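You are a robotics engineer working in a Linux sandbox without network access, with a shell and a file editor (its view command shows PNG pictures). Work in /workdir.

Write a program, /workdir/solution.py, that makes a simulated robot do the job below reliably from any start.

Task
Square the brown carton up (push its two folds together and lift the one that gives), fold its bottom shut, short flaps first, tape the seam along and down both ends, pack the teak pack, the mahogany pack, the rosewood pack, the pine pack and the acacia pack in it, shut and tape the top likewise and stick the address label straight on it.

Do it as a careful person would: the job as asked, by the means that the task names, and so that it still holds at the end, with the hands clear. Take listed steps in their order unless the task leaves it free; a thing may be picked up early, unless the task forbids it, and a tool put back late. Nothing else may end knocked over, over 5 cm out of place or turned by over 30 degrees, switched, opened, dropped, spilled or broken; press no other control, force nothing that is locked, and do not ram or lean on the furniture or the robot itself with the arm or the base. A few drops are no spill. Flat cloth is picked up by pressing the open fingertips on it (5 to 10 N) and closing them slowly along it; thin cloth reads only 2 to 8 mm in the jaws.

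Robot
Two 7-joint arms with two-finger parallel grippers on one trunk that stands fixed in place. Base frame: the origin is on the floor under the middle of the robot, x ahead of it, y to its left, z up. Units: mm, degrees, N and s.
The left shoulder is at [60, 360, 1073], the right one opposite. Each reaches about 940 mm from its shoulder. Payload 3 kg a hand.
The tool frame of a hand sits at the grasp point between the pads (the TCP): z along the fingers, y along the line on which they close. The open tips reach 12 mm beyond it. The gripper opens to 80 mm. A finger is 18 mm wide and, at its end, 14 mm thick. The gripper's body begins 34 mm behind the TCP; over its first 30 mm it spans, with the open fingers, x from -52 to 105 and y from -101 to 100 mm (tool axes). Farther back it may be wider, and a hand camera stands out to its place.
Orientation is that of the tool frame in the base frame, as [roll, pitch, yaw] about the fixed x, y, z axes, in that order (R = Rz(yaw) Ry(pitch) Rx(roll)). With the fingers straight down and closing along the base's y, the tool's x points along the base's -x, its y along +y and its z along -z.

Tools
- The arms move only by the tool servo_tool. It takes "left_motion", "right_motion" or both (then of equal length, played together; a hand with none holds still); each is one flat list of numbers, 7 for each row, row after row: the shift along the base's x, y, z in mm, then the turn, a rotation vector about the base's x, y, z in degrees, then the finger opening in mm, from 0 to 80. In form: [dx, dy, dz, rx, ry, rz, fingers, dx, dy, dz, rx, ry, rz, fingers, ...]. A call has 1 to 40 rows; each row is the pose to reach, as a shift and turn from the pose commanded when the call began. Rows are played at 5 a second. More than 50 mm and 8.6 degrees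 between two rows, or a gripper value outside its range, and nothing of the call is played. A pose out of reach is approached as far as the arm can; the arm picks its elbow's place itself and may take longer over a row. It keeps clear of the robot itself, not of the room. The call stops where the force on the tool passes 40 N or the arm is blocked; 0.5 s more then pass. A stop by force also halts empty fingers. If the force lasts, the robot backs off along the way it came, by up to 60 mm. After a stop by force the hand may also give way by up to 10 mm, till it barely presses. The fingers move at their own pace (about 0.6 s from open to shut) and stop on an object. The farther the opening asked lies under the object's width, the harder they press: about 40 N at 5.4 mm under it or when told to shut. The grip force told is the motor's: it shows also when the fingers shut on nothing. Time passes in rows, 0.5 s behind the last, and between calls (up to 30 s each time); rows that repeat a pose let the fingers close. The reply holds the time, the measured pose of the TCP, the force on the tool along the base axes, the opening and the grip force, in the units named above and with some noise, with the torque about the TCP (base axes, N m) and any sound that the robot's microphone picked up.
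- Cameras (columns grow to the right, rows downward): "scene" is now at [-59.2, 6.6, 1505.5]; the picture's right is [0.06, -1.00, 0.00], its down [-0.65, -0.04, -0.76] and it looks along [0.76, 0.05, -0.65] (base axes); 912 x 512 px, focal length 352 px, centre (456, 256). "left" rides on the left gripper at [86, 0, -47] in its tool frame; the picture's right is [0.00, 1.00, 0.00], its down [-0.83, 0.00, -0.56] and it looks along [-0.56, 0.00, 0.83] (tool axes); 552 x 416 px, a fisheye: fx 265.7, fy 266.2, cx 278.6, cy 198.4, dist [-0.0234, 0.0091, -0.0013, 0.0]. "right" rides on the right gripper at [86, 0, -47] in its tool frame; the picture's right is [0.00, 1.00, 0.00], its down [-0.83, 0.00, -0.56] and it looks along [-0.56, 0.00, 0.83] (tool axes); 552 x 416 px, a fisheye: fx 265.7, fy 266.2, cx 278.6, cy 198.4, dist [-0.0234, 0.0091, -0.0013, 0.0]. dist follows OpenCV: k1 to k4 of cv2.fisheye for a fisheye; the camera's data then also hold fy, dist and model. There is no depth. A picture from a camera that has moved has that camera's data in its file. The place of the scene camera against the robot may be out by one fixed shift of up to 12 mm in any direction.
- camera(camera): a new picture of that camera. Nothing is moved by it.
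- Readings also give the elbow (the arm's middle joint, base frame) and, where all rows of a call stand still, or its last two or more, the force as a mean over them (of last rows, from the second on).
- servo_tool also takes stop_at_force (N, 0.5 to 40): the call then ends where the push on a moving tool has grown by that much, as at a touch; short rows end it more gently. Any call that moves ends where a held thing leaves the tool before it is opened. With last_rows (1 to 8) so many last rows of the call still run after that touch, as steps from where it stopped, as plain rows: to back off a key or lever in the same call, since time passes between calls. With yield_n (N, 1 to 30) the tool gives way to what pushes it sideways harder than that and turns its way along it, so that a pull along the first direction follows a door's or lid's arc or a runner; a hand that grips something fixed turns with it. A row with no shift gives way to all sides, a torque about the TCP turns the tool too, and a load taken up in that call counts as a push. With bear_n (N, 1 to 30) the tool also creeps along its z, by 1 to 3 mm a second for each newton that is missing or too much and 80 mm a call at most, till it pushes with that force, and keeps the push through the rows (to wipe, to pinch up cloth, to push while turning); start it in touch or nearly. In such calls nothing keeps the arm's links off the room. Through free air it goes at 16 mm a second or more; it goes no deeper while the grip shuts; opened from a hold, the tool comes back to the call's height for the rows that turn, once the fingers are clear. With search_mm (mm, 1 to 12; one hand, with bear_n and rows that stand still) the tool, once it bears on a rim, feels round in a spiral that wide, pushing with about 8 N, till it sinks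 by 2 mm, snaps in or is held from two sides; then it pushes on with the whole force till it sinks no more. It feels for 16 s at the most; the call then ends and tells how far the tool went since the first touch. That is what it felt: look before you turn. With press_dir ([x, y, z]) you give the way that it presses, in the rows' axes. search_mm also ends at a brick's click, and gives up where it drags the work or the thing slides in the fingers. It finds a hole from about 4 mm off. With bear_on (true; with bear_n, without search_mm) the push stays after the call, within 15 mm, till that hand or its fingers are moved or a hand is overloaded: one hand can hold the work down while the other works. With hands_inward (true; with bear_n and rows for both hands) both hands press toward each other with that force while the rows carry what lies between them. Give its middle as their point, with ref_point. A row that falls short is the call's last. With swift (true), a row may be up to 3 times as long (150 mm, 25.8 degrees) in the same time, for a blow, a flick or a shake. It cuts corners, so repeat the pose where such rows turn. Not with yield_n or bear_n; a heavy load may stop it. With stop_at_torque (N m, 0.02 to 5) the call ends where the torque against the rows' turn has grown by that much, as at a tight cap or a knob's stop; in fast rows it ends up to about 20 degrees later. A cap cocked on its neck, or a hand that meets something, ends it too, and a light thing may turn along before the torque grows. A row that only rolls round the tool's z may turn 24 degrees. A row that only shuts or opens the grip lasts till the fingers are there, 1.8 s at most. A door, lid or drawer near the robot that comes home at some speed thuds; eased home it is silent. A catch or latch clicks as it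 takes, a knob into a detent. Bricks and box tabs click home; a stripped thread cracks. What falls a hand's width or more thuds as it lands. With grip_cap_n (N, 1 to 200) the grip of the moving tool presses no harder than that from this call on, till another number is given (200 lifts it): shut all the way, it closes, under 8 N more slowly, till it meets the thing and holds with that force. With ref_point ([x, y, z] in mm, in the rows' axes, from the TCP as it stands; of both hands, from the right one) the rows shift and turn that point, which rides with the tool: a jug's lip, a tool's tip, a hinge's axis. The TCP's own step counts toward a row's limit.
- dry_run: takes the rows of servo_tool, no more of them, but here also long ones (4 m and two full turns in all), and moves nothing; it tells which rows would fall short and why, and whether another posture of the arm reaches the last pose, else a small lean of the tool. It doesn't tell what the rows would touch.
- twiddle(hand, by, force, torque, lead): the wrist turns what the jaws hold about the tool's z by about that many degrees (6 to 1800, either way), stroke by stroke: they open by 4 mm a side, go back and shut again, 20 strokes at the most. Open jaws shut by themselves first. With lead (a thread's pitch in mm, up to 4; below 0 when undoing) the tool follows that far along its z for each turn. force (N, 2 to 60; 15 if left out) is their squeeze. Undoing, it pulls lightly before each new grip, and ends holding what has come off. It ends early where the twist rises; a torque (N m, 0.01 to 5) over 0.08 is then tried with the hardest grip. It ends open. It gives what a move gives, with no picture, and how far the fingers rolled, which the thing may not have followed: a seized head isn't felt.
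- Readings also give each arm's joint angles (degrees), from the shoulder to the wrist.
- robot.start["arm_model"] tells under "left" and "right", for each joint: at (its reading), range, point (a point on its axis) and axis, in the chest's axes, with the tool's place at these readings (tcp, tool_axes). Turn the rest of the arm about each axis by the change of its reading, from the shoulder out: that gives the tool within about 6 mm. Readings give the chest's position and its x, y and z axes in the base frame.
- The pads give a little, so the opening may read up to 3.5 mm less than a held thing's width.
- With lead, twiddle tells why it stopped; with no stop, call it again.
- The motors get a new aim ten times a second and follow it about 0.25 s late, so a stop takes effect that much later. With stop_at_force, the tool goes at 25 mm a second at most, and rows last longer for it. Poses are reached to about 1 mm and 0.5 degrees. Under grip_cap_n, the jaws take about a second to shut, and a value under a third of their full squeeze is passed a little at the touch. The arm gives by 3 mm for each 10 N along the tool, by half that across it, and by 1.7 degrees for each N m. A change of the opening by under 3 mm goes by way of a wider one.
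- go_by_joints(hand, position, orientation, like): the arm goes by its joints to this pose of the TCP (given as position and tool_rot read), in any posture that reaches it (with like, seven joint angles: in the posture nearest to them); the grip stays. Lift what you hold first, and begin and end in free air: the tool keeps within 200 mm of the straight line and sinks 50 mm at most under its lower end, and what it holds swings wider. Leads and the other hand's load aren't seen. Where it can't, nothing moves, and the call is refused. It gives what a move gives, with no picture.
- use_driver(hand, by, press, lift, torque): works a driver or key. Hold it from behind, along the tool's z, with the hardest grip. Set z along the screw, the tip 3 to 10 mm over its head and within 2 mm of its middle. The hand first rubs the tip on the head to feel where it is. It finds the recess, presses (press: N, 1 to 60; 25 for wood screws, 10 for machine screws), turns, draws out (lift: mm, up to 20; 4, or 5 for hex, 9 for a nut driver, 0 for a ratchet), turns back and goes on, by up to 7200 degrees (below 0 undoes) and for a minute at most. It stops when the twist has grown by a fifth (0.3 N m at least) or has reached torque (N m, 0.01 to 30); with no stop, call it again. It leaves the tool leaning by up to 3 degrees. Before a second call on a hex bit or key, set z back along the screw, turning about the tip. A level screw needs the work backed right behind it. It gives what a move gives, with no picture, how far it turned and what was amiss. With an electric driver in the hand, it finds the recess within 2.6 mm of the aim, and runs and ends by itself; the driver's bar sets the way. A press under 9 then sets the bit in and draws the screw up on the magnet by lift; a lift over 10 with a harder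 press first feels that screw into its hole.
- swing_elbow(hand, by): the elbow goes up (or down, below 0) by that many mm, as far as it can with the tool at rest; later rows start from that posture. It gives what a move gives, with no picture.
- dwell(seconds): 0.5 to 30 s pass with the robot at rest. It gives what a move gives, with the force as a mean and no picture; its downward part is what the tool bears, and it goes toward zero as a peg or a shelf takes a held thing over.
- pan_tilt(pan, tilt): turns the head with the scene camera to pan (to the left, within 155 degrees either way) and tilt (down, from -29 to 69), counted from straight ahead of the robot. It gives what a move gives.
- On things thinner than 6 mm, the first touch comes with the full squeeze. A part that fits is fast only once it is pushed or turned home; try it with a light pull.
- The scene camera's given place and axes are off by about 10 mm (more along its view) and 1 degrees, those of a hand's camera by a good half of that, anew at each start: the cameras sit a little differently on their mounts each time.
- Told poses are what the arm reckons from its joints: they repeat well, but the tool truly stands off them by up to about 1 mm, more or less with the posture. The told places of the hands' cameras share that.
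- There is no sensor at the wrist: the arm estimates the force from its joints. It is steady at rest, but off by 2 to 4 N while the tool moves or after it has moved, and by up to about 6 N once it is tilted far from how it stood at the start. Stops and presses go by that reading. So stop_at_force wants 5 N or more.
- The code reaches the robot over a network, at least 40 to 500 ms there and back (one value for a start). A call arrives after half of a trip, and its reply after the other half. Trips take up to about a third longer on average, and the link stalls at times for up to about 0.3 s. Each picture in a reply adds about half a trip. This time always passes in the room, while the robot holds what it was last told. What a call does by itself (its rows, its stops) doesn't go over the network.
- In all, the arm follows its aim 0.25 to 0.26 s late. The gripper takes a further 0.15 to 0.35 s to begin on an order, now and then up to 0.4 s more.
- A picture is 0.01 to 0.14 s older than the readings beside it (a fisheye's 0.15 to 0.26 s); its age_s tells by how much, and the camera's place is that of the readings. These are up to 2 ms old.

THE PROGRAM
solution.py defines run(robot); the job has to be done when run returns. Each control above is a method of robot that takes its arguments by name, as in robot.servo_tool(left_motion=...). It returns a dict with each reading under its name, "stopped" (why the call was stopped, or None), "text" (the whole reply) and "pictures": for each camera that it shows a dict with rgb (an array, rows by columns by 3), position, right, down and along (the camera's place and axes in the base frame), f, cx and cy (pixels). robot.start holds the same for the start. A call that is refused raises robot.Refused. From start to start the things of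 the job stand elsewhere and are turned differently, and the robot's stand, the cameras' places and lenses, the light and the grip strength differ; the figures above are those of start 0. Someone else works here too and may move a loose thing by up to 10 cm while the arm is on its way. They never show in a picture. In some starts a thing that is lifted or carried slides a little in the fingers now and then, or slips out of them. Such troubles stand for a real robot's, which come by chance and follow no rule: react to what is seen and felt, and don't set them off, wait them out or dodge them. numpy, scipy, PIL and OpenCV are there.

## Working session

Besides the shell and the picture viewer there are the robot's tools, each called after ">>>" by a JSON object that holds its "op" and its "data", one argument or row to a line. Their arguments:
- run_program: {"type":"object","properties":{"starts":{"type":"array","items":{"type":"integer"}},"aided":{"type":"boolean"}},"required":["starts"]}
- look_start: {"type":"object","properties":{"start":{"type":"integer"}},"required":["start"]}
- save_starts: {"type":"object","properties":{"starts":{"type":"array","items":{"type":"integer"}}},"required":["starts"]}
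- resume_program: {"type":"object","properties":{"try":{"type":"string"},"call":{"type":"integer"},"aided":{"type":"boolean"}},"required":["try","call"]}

Start 0 reads:
time: 0.0
left_position: [474.2, 417.3, 992.3]
left_tool_rot: [-180.0, 0.0, 180.0]
left_contact_force: [0.0, 0.0, 0.0]
left_torque: [0.0, 0.0, 0.0]
left_finger_gap: 80.0
left_grip_force: 0.1
left_joint angles: [-9.7, -16.0, 1.8, 148.8, 0.7, 47.2, -8.4]
left_elbow: [53.1, 355.8, 1398.9]
right_position: [405.4, -64.8, 1071.6]
right_tool_rot: [-180.0, 0.0, 180.0]
right_contact_force: [0.0, 0.0, 0.0]
right_torque: [0.0, 0.0, 0.0]
right_finger_gap: 80.0
right_grip_force: 0.0
right_joint angles: [31.1, -16.1, 8.9, 136.0, 2.9, 60.0, 38.2]
right_elbow: [44.9, -354.0, 1399.0]
chest position: [0.0, 0.1, 1073.2]
chest axes: [[1.0, 0.0, 0.0], [0.0, 1.0, 0.0], [0.0, 0.0, 1.0]]
head pan, tilt: [3.6, 40.7]
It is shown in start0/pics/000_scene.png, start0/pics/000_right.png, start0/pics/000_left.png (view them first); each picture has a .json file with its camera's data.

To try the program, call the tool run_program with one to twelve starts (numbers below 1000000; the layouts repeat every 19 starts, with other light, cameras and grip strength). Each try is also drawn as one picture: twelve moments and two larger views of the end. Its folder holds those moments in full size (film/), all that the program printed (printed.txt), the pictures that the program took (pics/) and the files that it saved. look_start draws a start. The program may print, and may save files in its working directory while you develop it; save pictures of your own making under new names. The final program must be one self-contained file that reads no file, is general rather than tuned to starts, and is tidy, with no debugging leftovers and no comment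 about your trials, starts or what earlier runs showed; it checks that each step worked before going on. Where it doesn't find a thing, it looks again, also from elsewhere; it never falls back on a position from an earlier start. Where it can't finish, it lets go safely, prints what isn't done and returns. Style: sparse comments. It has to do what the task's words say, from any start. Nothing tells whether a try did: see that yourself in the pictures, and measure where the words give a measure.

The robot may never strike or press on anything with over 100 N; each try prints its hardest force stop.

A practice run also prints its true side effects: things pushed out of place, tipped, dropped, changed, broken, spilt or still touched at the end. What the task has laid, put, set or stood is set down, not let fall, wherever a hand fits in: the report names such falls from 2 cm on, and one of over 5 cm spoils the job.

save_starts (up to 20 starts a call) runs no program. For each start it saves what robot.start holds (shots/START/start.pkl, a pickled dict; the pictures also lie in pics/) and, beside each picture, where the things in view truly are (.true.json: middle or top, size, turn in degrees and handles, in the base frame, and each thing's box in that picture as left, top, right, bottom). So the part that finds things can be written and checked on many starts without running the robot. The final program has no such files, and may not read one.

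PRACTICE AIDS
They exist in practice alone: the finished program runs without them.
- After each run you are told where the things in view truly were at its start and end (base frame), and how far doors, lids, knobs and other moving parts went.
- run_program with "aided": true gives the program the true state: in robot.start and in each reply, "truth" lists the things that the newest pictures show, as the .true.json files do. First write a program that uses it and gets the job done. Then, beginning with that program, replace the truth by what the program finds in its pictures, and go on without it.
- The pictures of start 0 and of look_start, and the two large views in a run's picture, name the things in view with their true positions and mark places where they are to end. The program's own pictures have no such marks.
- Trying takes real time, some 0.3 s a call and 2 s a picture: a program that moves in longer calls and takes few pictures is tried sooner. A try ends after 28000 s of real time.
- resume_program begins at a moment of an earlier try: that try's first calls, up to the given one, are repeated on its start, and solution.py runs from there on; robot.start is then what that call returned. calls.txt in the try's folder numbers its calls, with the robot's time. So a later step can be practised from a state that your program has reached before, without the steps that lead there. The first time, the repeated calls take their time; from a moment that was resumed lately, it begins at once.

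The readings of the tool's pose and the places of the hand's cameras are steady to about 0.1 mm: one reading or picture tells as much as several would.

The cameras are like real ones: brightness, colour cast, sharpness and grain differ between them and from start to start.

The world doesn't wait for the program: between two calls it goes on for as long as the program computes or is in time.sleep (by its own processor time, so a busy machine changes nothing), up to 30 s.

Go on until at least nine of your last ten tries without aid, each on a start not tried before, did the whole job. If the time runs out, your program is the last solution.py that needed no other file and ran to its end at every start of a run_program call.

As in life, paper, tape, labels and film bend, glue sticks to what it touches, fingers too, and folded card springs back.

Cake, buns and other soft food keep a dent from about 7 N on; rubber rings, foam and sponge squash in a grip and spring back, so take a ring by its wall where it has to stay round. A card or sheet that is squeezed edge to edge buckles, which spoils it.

```bash
cd /workdir; ls -laR . | head -50; cat start0/pics/*.json; nproc; free -g; python3 -V
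```

```text
.:
total 16
drwxr-xr-x  4 agent agent 4096 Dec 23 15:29 .
drwxr-xr-x 22 root  root  4096 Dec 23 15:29 ..
drwxr-xr-x  2 agent agent 4096 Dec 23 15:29 pics
drwxr-xr-x  3 agent agent 4096 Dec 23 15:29 start0

./pics:
total 8
drwxr-xr-x 2 agent agent 4096 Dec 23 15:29 .
drwxr-xr-x 4 agent agent 4096 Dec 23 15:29 ..

./start0:
total 12
drwxr-xr-x 3 agent agent 4096 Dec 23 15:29 .
drwxr-xr-x 4 agent agent 4096 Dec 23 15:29 ..
drwxr-xr-x 2 agent agent 4096 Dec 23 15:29 pics

./start0/pics:
total 1300
drwxr-xr-x 2 agent agent   4096 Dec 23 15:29 .
drwxr-xr-x 3 agent agent   4096 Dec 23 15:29 ..
-rw-r--r-- 1 agent agent    267 Jan  1  1970 000_left.json
-rw-r--r-- 1 agent agent 333916 Jan  1  1970 000_left.png
-rw-r--r-- 1 agent agent    267 Jan  1  1970 000_right.json
-rw-r--r-- 1 agent agent 332536 Jan  1  1970 000_right.png
-rw-r--r-- 1 agent agent    193 Jan  1  1970 000_scene.json
-rw-r--r-- 1 agent agent 635617 Jan  1  1970 000_scene.png
{"position": [388.9, 417.5, 1041.0], "right": [0.0003, 1.0, 0.0004], "down": [0.8269, -0.0005, 0.5623], "along": [0.5623, 0.0002, -0.8269], "f": 265.7, "cx": 278.6, "cy": 198.4, "fy": 266.2, "dist": [-0.0234, 0.0091, -0.0013, 0.0], "model": "fisheye", "age_s": 0.214}{"position": [318.8, -64.8, 1119.8], "right": [0.0007, 1.0, 0.0011], "down": [0.8276, -0.0012, 0.5612], "along": [0.5612, 0.0005, -0.8276], "f": 265.7, "cx": 278.6, "cy": 198.4, "fy": 266.2, "dist": [-0.0234, 0.0091, -0.0013, 0.0], "model": "fisheye", "age_s": 0.173}{"position": [-59.2, 6.6, 1505.5], "right": [0.0627, -0.998, 0.0], "down": [-0.6514, -0.0409, -0.7576], "along": [0.7561, 0.0475, -0.6527], "f": 351.7, "cx": 456.0, "cy": 256.0, "age_s": 0.042}2
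               total        used        free      shared  buff/cache   available
Mem:               3           0           3           0           0           3
Swap:              0           0           0
Python 3.13.15
```

View /workdir/start0/pics/000_scene.png

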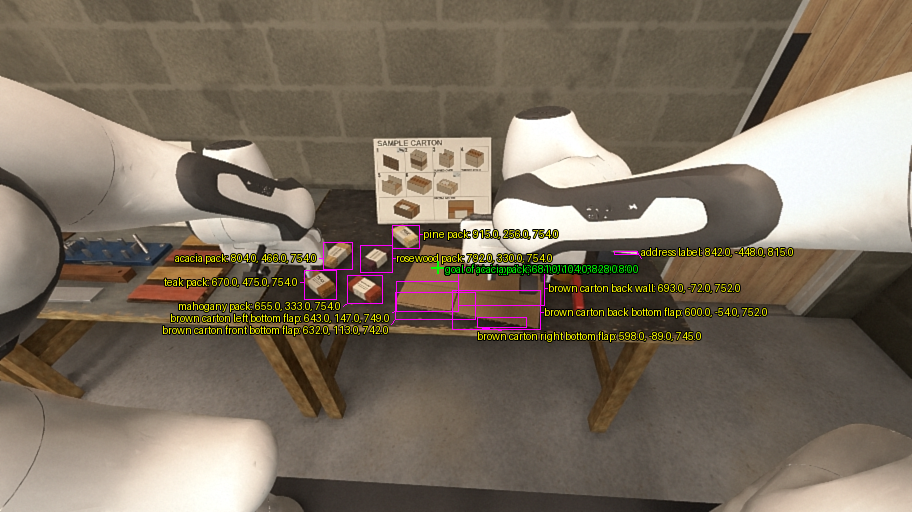

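View /workdir/start0/pics/000_right.png

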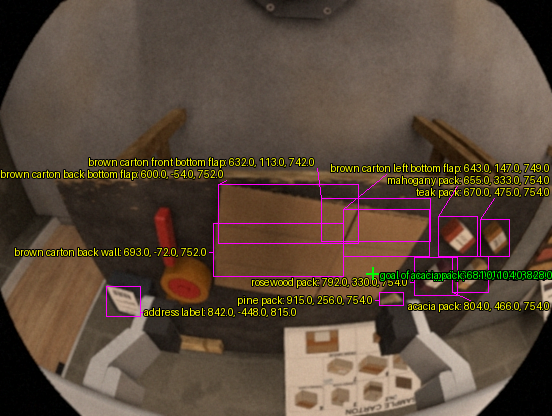

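View /workdir/start0/pics/000_left.png

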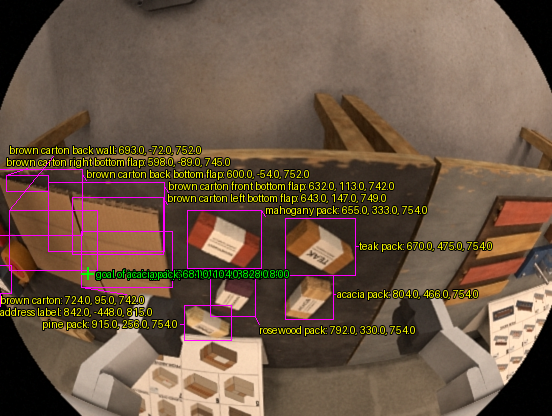

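>>> {"op": "save_starts", "data": {
  "starts": [0,1,2,3,4,5,6,7,8,9,10,11,12,13,14,15,16,17,18]
}}

```text
shots/0: start.pkl, pics/000_scene.true.json, pics/000_right.true.json, pics/000_left.true.json
shots/1: start.pkl, pics/000_scene.true.json, pics/000_right.true.json, pics/000_left.true.json
shots/2: start.pkl, pics/000_scene.true.json, pics/000_right.true.json, pics/000_left.true.json
shots/3: start.pkl, pics/000_scene.true.json, pics/000_right.true.json, pics/000_left.true.json
shots/4: start.pkl, pics/000_scene.true.json, pics/000_right.true.json, pics/000_left.true.json
shots/5: start.pkl, pics/000_scene.true.json, pics/000_right.true.json, pics/000_left.true.json
shots/6: start.pkl, pics/000_scene.true.json, pics/000_right.true.json, pics/000_left.true.json
shots/7: start.pkl, pics/000_scene.true.json, pics/000_right.true.json, pics/000_left.true.json
shots/8: start.pkl, pics/000_scene.true.json, pics/000_right.true.json, pics/000_left.true.json
shots/9: start.pkl, pics/000_scene.true.json, pics/000_right.true.json, pics/000_left.true.json
shots/10: start.pkl, pics/000_scene.true.json, pics/000_right.true.json, pics/000_left.true.json
shots/11: start.pkl, pics/000_scene.true.json, pics/000_right.true.json, pics/000_left.true.json
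shots/12: start.pkl, pics/000_scene.true.json, pics/000_right.true.json, pics/000_left.true.json
shots/13: start.pkl, pics/000_scene.true.json, pics/000_right.true.json, pics/000_left.true.json
shots/14: start.pkl, pics/000_scene.true.json, pics/000_right.true.json, pics/000_left.true.json
shots/15: start.pkl, pics/000_scene.true.json, pics/000_right.true.json, pics/000_left.true.json
shots/16: start.pkl, pics/000_scene.true.json, pics/000_right.true.json, pics/000_left.true.json
shots/17: start.pkl, pics/000_scene.true.json, pics/000_right.true.json, pics/000_left.true.json
shots/18: start.pkl, pics/000_scene.true.json, pics/000_right.true.json, pics/000_left.true.json
```

```bash
cd /workdir; ls shots/0 shots/0/pics; cat shots/0/pics/000_scene.true.json; echo; cat shots/0/pics/000_left.true.json; echo; cat shots/0/pics/000_right.true.json; python3 -c "
import pickle
d=pickle.load(open('shots/0/start.pkl','rb'))
for k,v in d.items():
    if k=='pictures':
        for c,p in v.items(): print(c,{a:(b if a!='rgb' else b.shape) for a,b in p.items()})
    else: print(k,':',v)
"; pip list 2>/dev/null
```

```text
shots/0:
pics
start.pkl

shots/0/pics:
000_left.json
000_left.png
000_left.true.json
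000_right.json
000_right.png
000_right.true.json
000_scene.json
000_scene.png
000_scene.true.json
{"time_s": 0.0, "things": [{"name": "brown carton", "centre": [724.0, 95.0, 742.0], "size": [240.0, 101.0, 4.0], "yaw": -101.0, "tilt": 0, "foot_top_z": [740.0, 743.0]}, {"name": "teak pack", "centre": [670.0, 475.0, 754.0], "size": [96.0, 46.0, 28.0], "yaw": -128.0, "tilt": 0, "foot_top_z": [740.0, 768.0], "box": [304, 270, 336, 299]}, {"name": "brown carton inside", "top": [681.0, 104.0, 828.0], "size": [228.0, 158.0], "yaw": -101.0}, {"name": "mahogany pack", "centre": [655.0, 333.0, 754.0], "size": [96.0, 46.0, 28.0], "yaw": -122.0, "tilt": 0, "foot_top_z": [740.0, 768.0], "box": [347, 275, 382, 303]}, {"name": "rosewood pack", "centre": [792.0, 330.0, 754.0], "size": [96.0, 46.0, 28.0], "yaw": -28.0, "tilt": 0, "foot_top_z": [740.0, 768.0], "box": [360, 245, 392, 272]}, {"name": "pine pack", "centre": [915.0, 256.0, 754.0], "size": [96.0, 46.0, 28.0], "yaw": -137.0, "tilt": 0, "foot_top_z": [740.0, 768.0], "box": [392, 225, 419, 248]}, {"name": "acacia pack", "centre": [804.0, 466.0, 754.0], "size": [96.0, 46.0, 28.0], "yaw": 158.0, "tilt": 0, "foot_top_z": [740.0, 768.0], "box": [323, 242, 352, 269]}, {"name": "address label", "centre": [842.0, -448.0, 815.0], "size": [76.0, 114.0, 0.0], "yaw": -98.0, "tilt": 0, "foot_top_z": [814.0, 816.0], "box": [614, 251, 637, 254]}, {"name": "brown carton back bottom flap", "centre": [600.0, -54.0, 752.0], "handles": [[559.0, -86.0, 752.0]], "moves": "turns", "axis": [-0.19, -0.98, 0.0], "pivot": [643.0, -62.0, 752.0], "now": 0.0, "shut_open": [90.0, 0.0], "box": [452, 290, 540, 329]}, {"name": "brown carton right bottom flap", "centre": [598.0, -89.0, 745.0], "handles": [[569.0, -56.0, 744.0]], "moves": "turns", "axis": [0.19, 0.98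, -0.03], "pivot": [640.0, -97.0, 745.0], "now": -0.0, "shut_open": [90.0, 0.0], "box": [477, 317, 526, 327]}, {"name": "brown carton left bottom flap", "centre": [643.0, 147.0, 749.0], "handles": [[603.0, 126.0, 750.0]], "moves": "turns", "axis": [-0.19, -0.98, 0.03], "pivot": [685.0, 139.0, 749.0], "now": 0.0, "shut_open": [90.0, 0.0], "box": [396, 281, 458, 311]}, {"name": "brown carton front bottom flap", "centre": [632.0, 113.0, 742.0], "handles": [[605.0, 158.0, 742.0]], "moves": "turns", "axis": [0.19, 0.98, 0.0], "pivot": [675.0, 105.0, 742.0], "now": 0.0, "shut_open": [90.0, 0.0], "box": [395, 292, 475, 319]}, {"name": "brown carton back wall", "centre": [693.0, -72.0, 752.0], "moves": "turns", "axis": [-0.98, 0.19, 0.0], "pivot": [670.0, -189.0, 750.0], "now": 178.0, "shut_open": [90.0, 0.0], "box": [458, 267, 544, 305]}]}
{"time_s": 0.0, "things": [{"name": "brown carton", "centre": [724.0, 95.0, 742.0], "size": [240.0, 101.0, 4.0], "yaw": -101.0, "tilt": 0, "foot_top_z": [740.0, 743.0], "box": [81, 231, 172, 287]}, {"name": "teak pack", "centre": [670.0, 475.0, 754.0], "size": [96.0, 46.0, 28.0], "yaw": -128.0, "tilt": 0, "foot_top_z": [740.0, 768.0], "box": [285, 218, 355, 275]}, {"name": "brown carton inside", "top": [681.0, 104.0, 828.0], "size": [228.0, 158.0], "yaw": -101.0}, {"name": "mahogany pack", "centre": [655.0, 333.0, 754.0], "size": [96.0, 46.0, 28.0], "yaw": -122.0, "tilt": 0, "foot_top_z": [740.0, 768.0], "box": [187, 210, 261, 268]}, {"name": "rosewood pack", "centre": [792.0, 330.0, 754.0], "size": [96.0, 46.0, 28.0], "yaw": -28.0, "tilt": 0, "foot_top_z": [740.0, 768.0], "box": [210, 270, 255, 316]}, {"name": "pine pack", "centre": [915.0, 256.0, 754.0], "size": [96.0, 46.0, 28.0], "yaw": -137.0, "tilt": 0, "foot_top_z": [740.0, 768.0], "box":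 [184, 305, 231, 340]}, {"name": "acacia pack", "centre": [804.0, 466.0, 754.0], "size": [96.0, 46.0, 28.0], "yaw": 158.0, "tilt": 0, "foot_top_z": [740.0, 768.0], "box": [285, 275, 333, 319]}, {"name": "address label", "centre": [842.0, -448.0, 815.0], "size": [76.0, 114.0, 0.0], "yaw": -98.0, "tilt": 0, "foot_top_z": [814.0, 816.0], "box": [-12, 265, 11, 293]}, {"name": "brown carton back bottom flap", "centre": [600.0, -54.0, 752.0], "handles": [[559.0, -86.0, 752.0]], "moves": "turns", "axis": [-0.19, -0.98, 0.0], "pivot": [643.0, -62.0, 752.0], "now": 0.0, "shut_open": [90.0, 0.0], "box": [-2, 169, 82, 235]}, {"name": "brown carton right bottom flap", "centre": [598.0, -89.0, 745.0], "handles": [[569.0, -56.0, 744.0]], "moves": "turns", "axis": [0.19, 0.98, -0.03], "pivot": [640.0, -97.0, 745.0], "now": -0.0, "shut_open": [90.0, 0.0], "box": [6, 175, 48, 191]}, {"name": "brown carton left bottom flap", "centre": [643.0, 147.0, 749.0], "handles": [[603.0, 126.0, 750.0]], "moves": "turns", "axis": [-0.19, -0.98, 0.03], "pivot": [685.0, 139.0, 749.0], "now": 0.0, "shut_open": [90.0, 0.0], "box": [72, 197, 163, 254]}, {"name": "brown carton front bottom flap", "centre": [632.0, 113.0, 742.0], "handles": [[605.0, 158.0, 742.0]], "moves": "turns", "axis": [0.19, 0.98, 0.0], "pivot": [675.0, 105.0, 742.0], "now": 0.0, "shut_open": [90.0, 0.0], "box": [48, 182, 164, 251]}, {"name": "brown carton back wall", "centre": [693.0, -72.0, 752.0], "moves": "turns", "axis": [-0.98, 0.19, 0.0], "pivot": [670.0, -189.0, 750.0], "now": 178.0, "shut_open": [90.0, 0.0], "box": [9, 210, 97, 270]}]}
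{"time_s": 0.0, "things": [{"name": "brown carton", "centre": [724.0, 95.0, 742.0], "size": [240.0, 101.0, 4.0], "yaw": -101.0, "tilt": 0, "foot_top_z": [740.0, 743.0]}, {"name": "teak pack", "centre": [670.0, 475.0, 754.0], "size": [96.0, 46.0, 28.0], "yaw": -128.0, "tilt": 0, "foot_top_z": [740.0, 768.0], "box": [480, 219, 509, 256]}, {"name": "brown carton inside", "top": [681.0, 104.0, 828.0], "size": [228.0, 158.0], "yaw": -101.0}, {"name": "mahogany pack", "centre": [655.0, 333.0, 754.0], "size": [96.0, 46.0, 28.0], "yaw": -122.0, "tilt": 0, "foot_top_z": [740.0, 768.0], "box": [438, 216, 477, 256]}, {"name": "rosewood pack", "centre": [792.0, 330.0, 754.0], "size": [96.0, 46.0, 28.0], "yaw": -28.0, "tilt": 0, "foot_top_z": [740.0, 768.0], "box": [414, 257, 457, 295]}, {"name": "pine pack", "centre": [915.0, 256.0, 754.0], "size": [96.0, 46.0, 28.0], "yaw": -137.0, "tilt": 0, "foot_top_z": [740.0, 768.0], "box": [379, 292, 403, 305]}, {"name": "acacia pack", "centre": [804.0, 466.0, 754.0], "size": [96.0, 46.0, 28.0], "yaw": 158.0, "tilt": 0, "foot_top_z": [740.0, 768.0], "box": [452, 256, 488, 292]}, {"name": "address label", "centre": [842.0, -448.0, 815.0], "size": [76.0, 114.0, 0.0], "yaw": -98.0, "tilt": 0, "foot_top_z": [814.0, 816.0], "box": [106, 286, 140, 316]}, {"name": "brown carton back bottom flap", "centre": [600.0, -54.0, 752.0], "handles": [[559.0, -86.0, 752.0]], "moves": "turns", "axis": [-0.19, -0.98, 0.0], "pivot": [643.0, -62.0, 752.0], "now": 0.0, "shut_open": [90.0, 0.0], "box": [218, 184, 358, 243]}, {"name": "brown carton right bottom flap", "centre": [598.0, -89.0, 745.0], "handles": [[569.0, -56.0, 744.0]], "moves": "turns", "axis": [0.19, 0.98, -0.03], "pivot": [640.0, -97.0, 745.0], "now": -0.0, "shut_open": [90.0, 0.0]}, {"name": "brown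 carton left bottom flap", "centre": [643.0, 147.0, 749.0], "handles": [[603.0, 126.0, 750.0]], "moves": "turns", "axis": [-0.19, -0.98, 0.03], "pivot": [685.0, 139.0, 749.0], "now": 0.0, "shut_open": [90.0, 0.0], "box": [343, 209, 429, 256]}, {"name": "brown carton front bottom flap", "centre": [632.0, 113.0, 742.0], "handles": [[605.0, 158.0, 742.0]], "moves": "turns", "axis": [0.19, 0.98, 0.0], "pivot": [675.0, 105.0, 742.0], "now": 0.0, "shut_open": [90.0, 0.0], "box": [321, 198, 430, 241]}, {"name": "brown carton back wall", "centre": [693.0, -72.0, 752.0], "moves": "turns", "axis": [-0.98, 0.19, 0.0], "pivot": [670.0, -189.0, 750.0], "now": 178.0, "shut_open": [90.0, 0.0], "box": [213, 223, 343, 276]}]}stopped : None
text : time: 0.0
left_position: [474.2, 417.3, 992.3]
left_tool_rot: [-180.0, 0.0, 180.0]
left_contact_force: [0.0, 0.0, 0.0]
left_torque: [0.0, 0.0, 0.0]
left_finger_gap: 80.0
left_grip_force: 0.1
left_joint angles: [-9.7, -16.0, 1.8, 148.8, 0.7, 47.2, -8.4]
left_elbow: [53.1, 355.8, 1398.9]
right_position: [405.4, -64.8, 1071.6]
right_tool_rot: [-180.0, 0.0, 180.0]
right_contact_force: [0.0, 0.0, 0.0]
right_torque: [0.0, 0.0, 0.0]
right_finger_gap: 80.0
right_grip_force: 0.0
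right_joint angles: [31.1, -16.1, 8.9, 136.0, 2.9, 60.0, 38.2]
right_elbow: [44.9, -354.0, 1399.0]
chest position: [0.0, 0.1, 1073.2]
chest axes: [[1.0, 0.0, 0.0], [0.0, 1.0, 0.0], [0.0, 0.0, 1.0]]
head pan, tilt: [3.6, 40.7]
time : 0.0
left_position : [474.2, 417.3, 992.3]
left_tool_rot : [-180.0, 0.0, 180.0]
left_contact_force : [0.0, 0.0, 0.0]
left_torque : [0.0, 0.0, 0.0]
left_finger_gap : 80.0
left_grip_force : 0.1
left_joint angles : [-9.7, -16.0, 1.8, 148.8, 0.7, 47.2, -8.4]
left_elbow : [53.1, 355.8, 1398.9]
right_position : [405.4, -64.8, 1071.6]
right_tool_rot : [-180.0, 0.0, 180.0]
right_contact_force : [0.0, 0.0, 0.0]
right_torque : [0.0, 0.0, 0.0]
right_finger_gap : 80.0
right_grip_force : 0.0
right_joint angles : [31.1, -16.1, 8.9, 136.0, 2.9, 60.0, 38.2]
right_elbow : [44.9, -354.0, 1399.0]
chest position : [0.0, 0.1, 1073.2]
chest axes : [[1.0, 0.0, 0.0], [0.0, 1.0, 0.0], [0.0, 0.0, 1.0]]
head pan, tilt : [3.6, 40.7]
scene {'position': array([ -59.2,    6.6, 1505.5]), 'right': array([ 0.0627, -0.998 ,  0.    ]), 'down': array([-0.6514, -0.0409, -0.7576]), 'along': array([ 0.7561,  0.0475, -0.6527]), 'f': 351.7, 'cx': 456.0, 'cy': 256.0, 'age_s': 0.042, 'rgb': (512, 912, 3)}
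right {'position': array([ 318.8,  -64.8, 1119.8]), 'right': array([7.0e-04, 1.0e+00, 1.1e-03]), 'down': array([ 0.8276, -0.0012,  0.5612]), 'along': array([ 5.612e-01,  5.000e-04, -8.276e-01]), 'f': 265.7, 'cx': 278.6, 'cy': 198.4, 'fy': 266.2, 'dist': array([-0.0234,  0.0091, -0.0013,  0.    ]), 'model': 'fisheye', 'age_s': 0.173, 'rgb': (416, 552, 3)}
left {'position': array([ 388.9,  417.5, 1041. ]), 'right': array([3.e-04, 1.e+00, 4.e-04]), 'down': array([ 8.269e-01, -5.000e-04,  5.623e-01]), 'along': array([ 5.623e-01,  2.000e-04, -8.269e-01]), 'f': 265.7, 'cx': 278.6, 'cy': 198.4, 'fy': 266.2, 'dist': array([-0.0234,  0.0091, -0.0013,  0.    ]), 'model': 'fisheye', 'age_s': 0.214, 'rgb': (416, 552, 3)}
arm_model : {'left': {'at': [-9.69, -16.01, 1.84, 148.76, 0.68, 47.23, -8.36], 'range': [[-164.0, 164.0], [-99.0, 99.0], [-164.0, 164.0], [6.0, 174.0], [-164.0, 164.0], [-33.0, 179.0], [-209.0, 119.0]], 'point': [[60.0, 360.0, 0.0], [60.0, 360.0, 0.0], [-25.9, 345.3, 303.7], [52.6, 356.1, 326.5], [387.1, 404.4, 126.4], [387.1, 404.4, 126.4], [474.2, 417.2, 19.4]], 'axis': [[0.0, 0.0, -1.0], [-0.1683, 0.9857, 0.0], [0.272, 0.0464, -0.9612], [-0.1378, 0.9904, 0.0089], [-0.7265, -0.1072, 0.6788], [-0.1458, 0.9893, 0.0001], [-0.0003, -0.0002, 1.0]], 'slides': [False, False, False, False, False, False, False], 'tcp': [474.3, 417.3, -80.6], 'tool_axes': [[-1.0, -0.0004, -0.0003], [-0.0004, 1.0, 0.0002], [0.0003, 0.0002, -1.0]]}, 'right': {'at': [31.08, -16.13, 8.95, 135.97, 2.91, 60.0, 38.23], 'range': [[-164.0, 164.0], [-99.0, 99.0], [-164.0, 164.0], [6.0, 174.0], [-164.0, 164.0], [-33.0, 179.0], [-209.0, 119.0]], 'point': [[60.0, -360.0, 0.0], [60.0, -360.0, 0.0], [-15.2, -405.3, 303.6], [45.2, -353.9, 326.2], [336.2, -119.3, 205.6], [336.2, -119.3, 205.6], [405.3, -64.8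, 98.6]], 'axis': [[0.0, 0.0, 1.0], [-0.5162, 0.8565, 0.0], [-0.2379, -0.1434, 0.9606], [-0.6379, 0.7689, -0.0432], [0.6801, 0.5361, -0.5], [-0.6187, 0.7856, 0.0008], [-0.0005, 0.0006, -1.0]], 'slides': [False, False, False, False, False, False, False], 'tcp': [405.3, -64.7, -1.4], 'tool_axes': [[-1.0, 0.0002, 0.0005], [0.0002, 1.0, 0.0006], [-0.0005, 0.0006, -1.0]]}}
```

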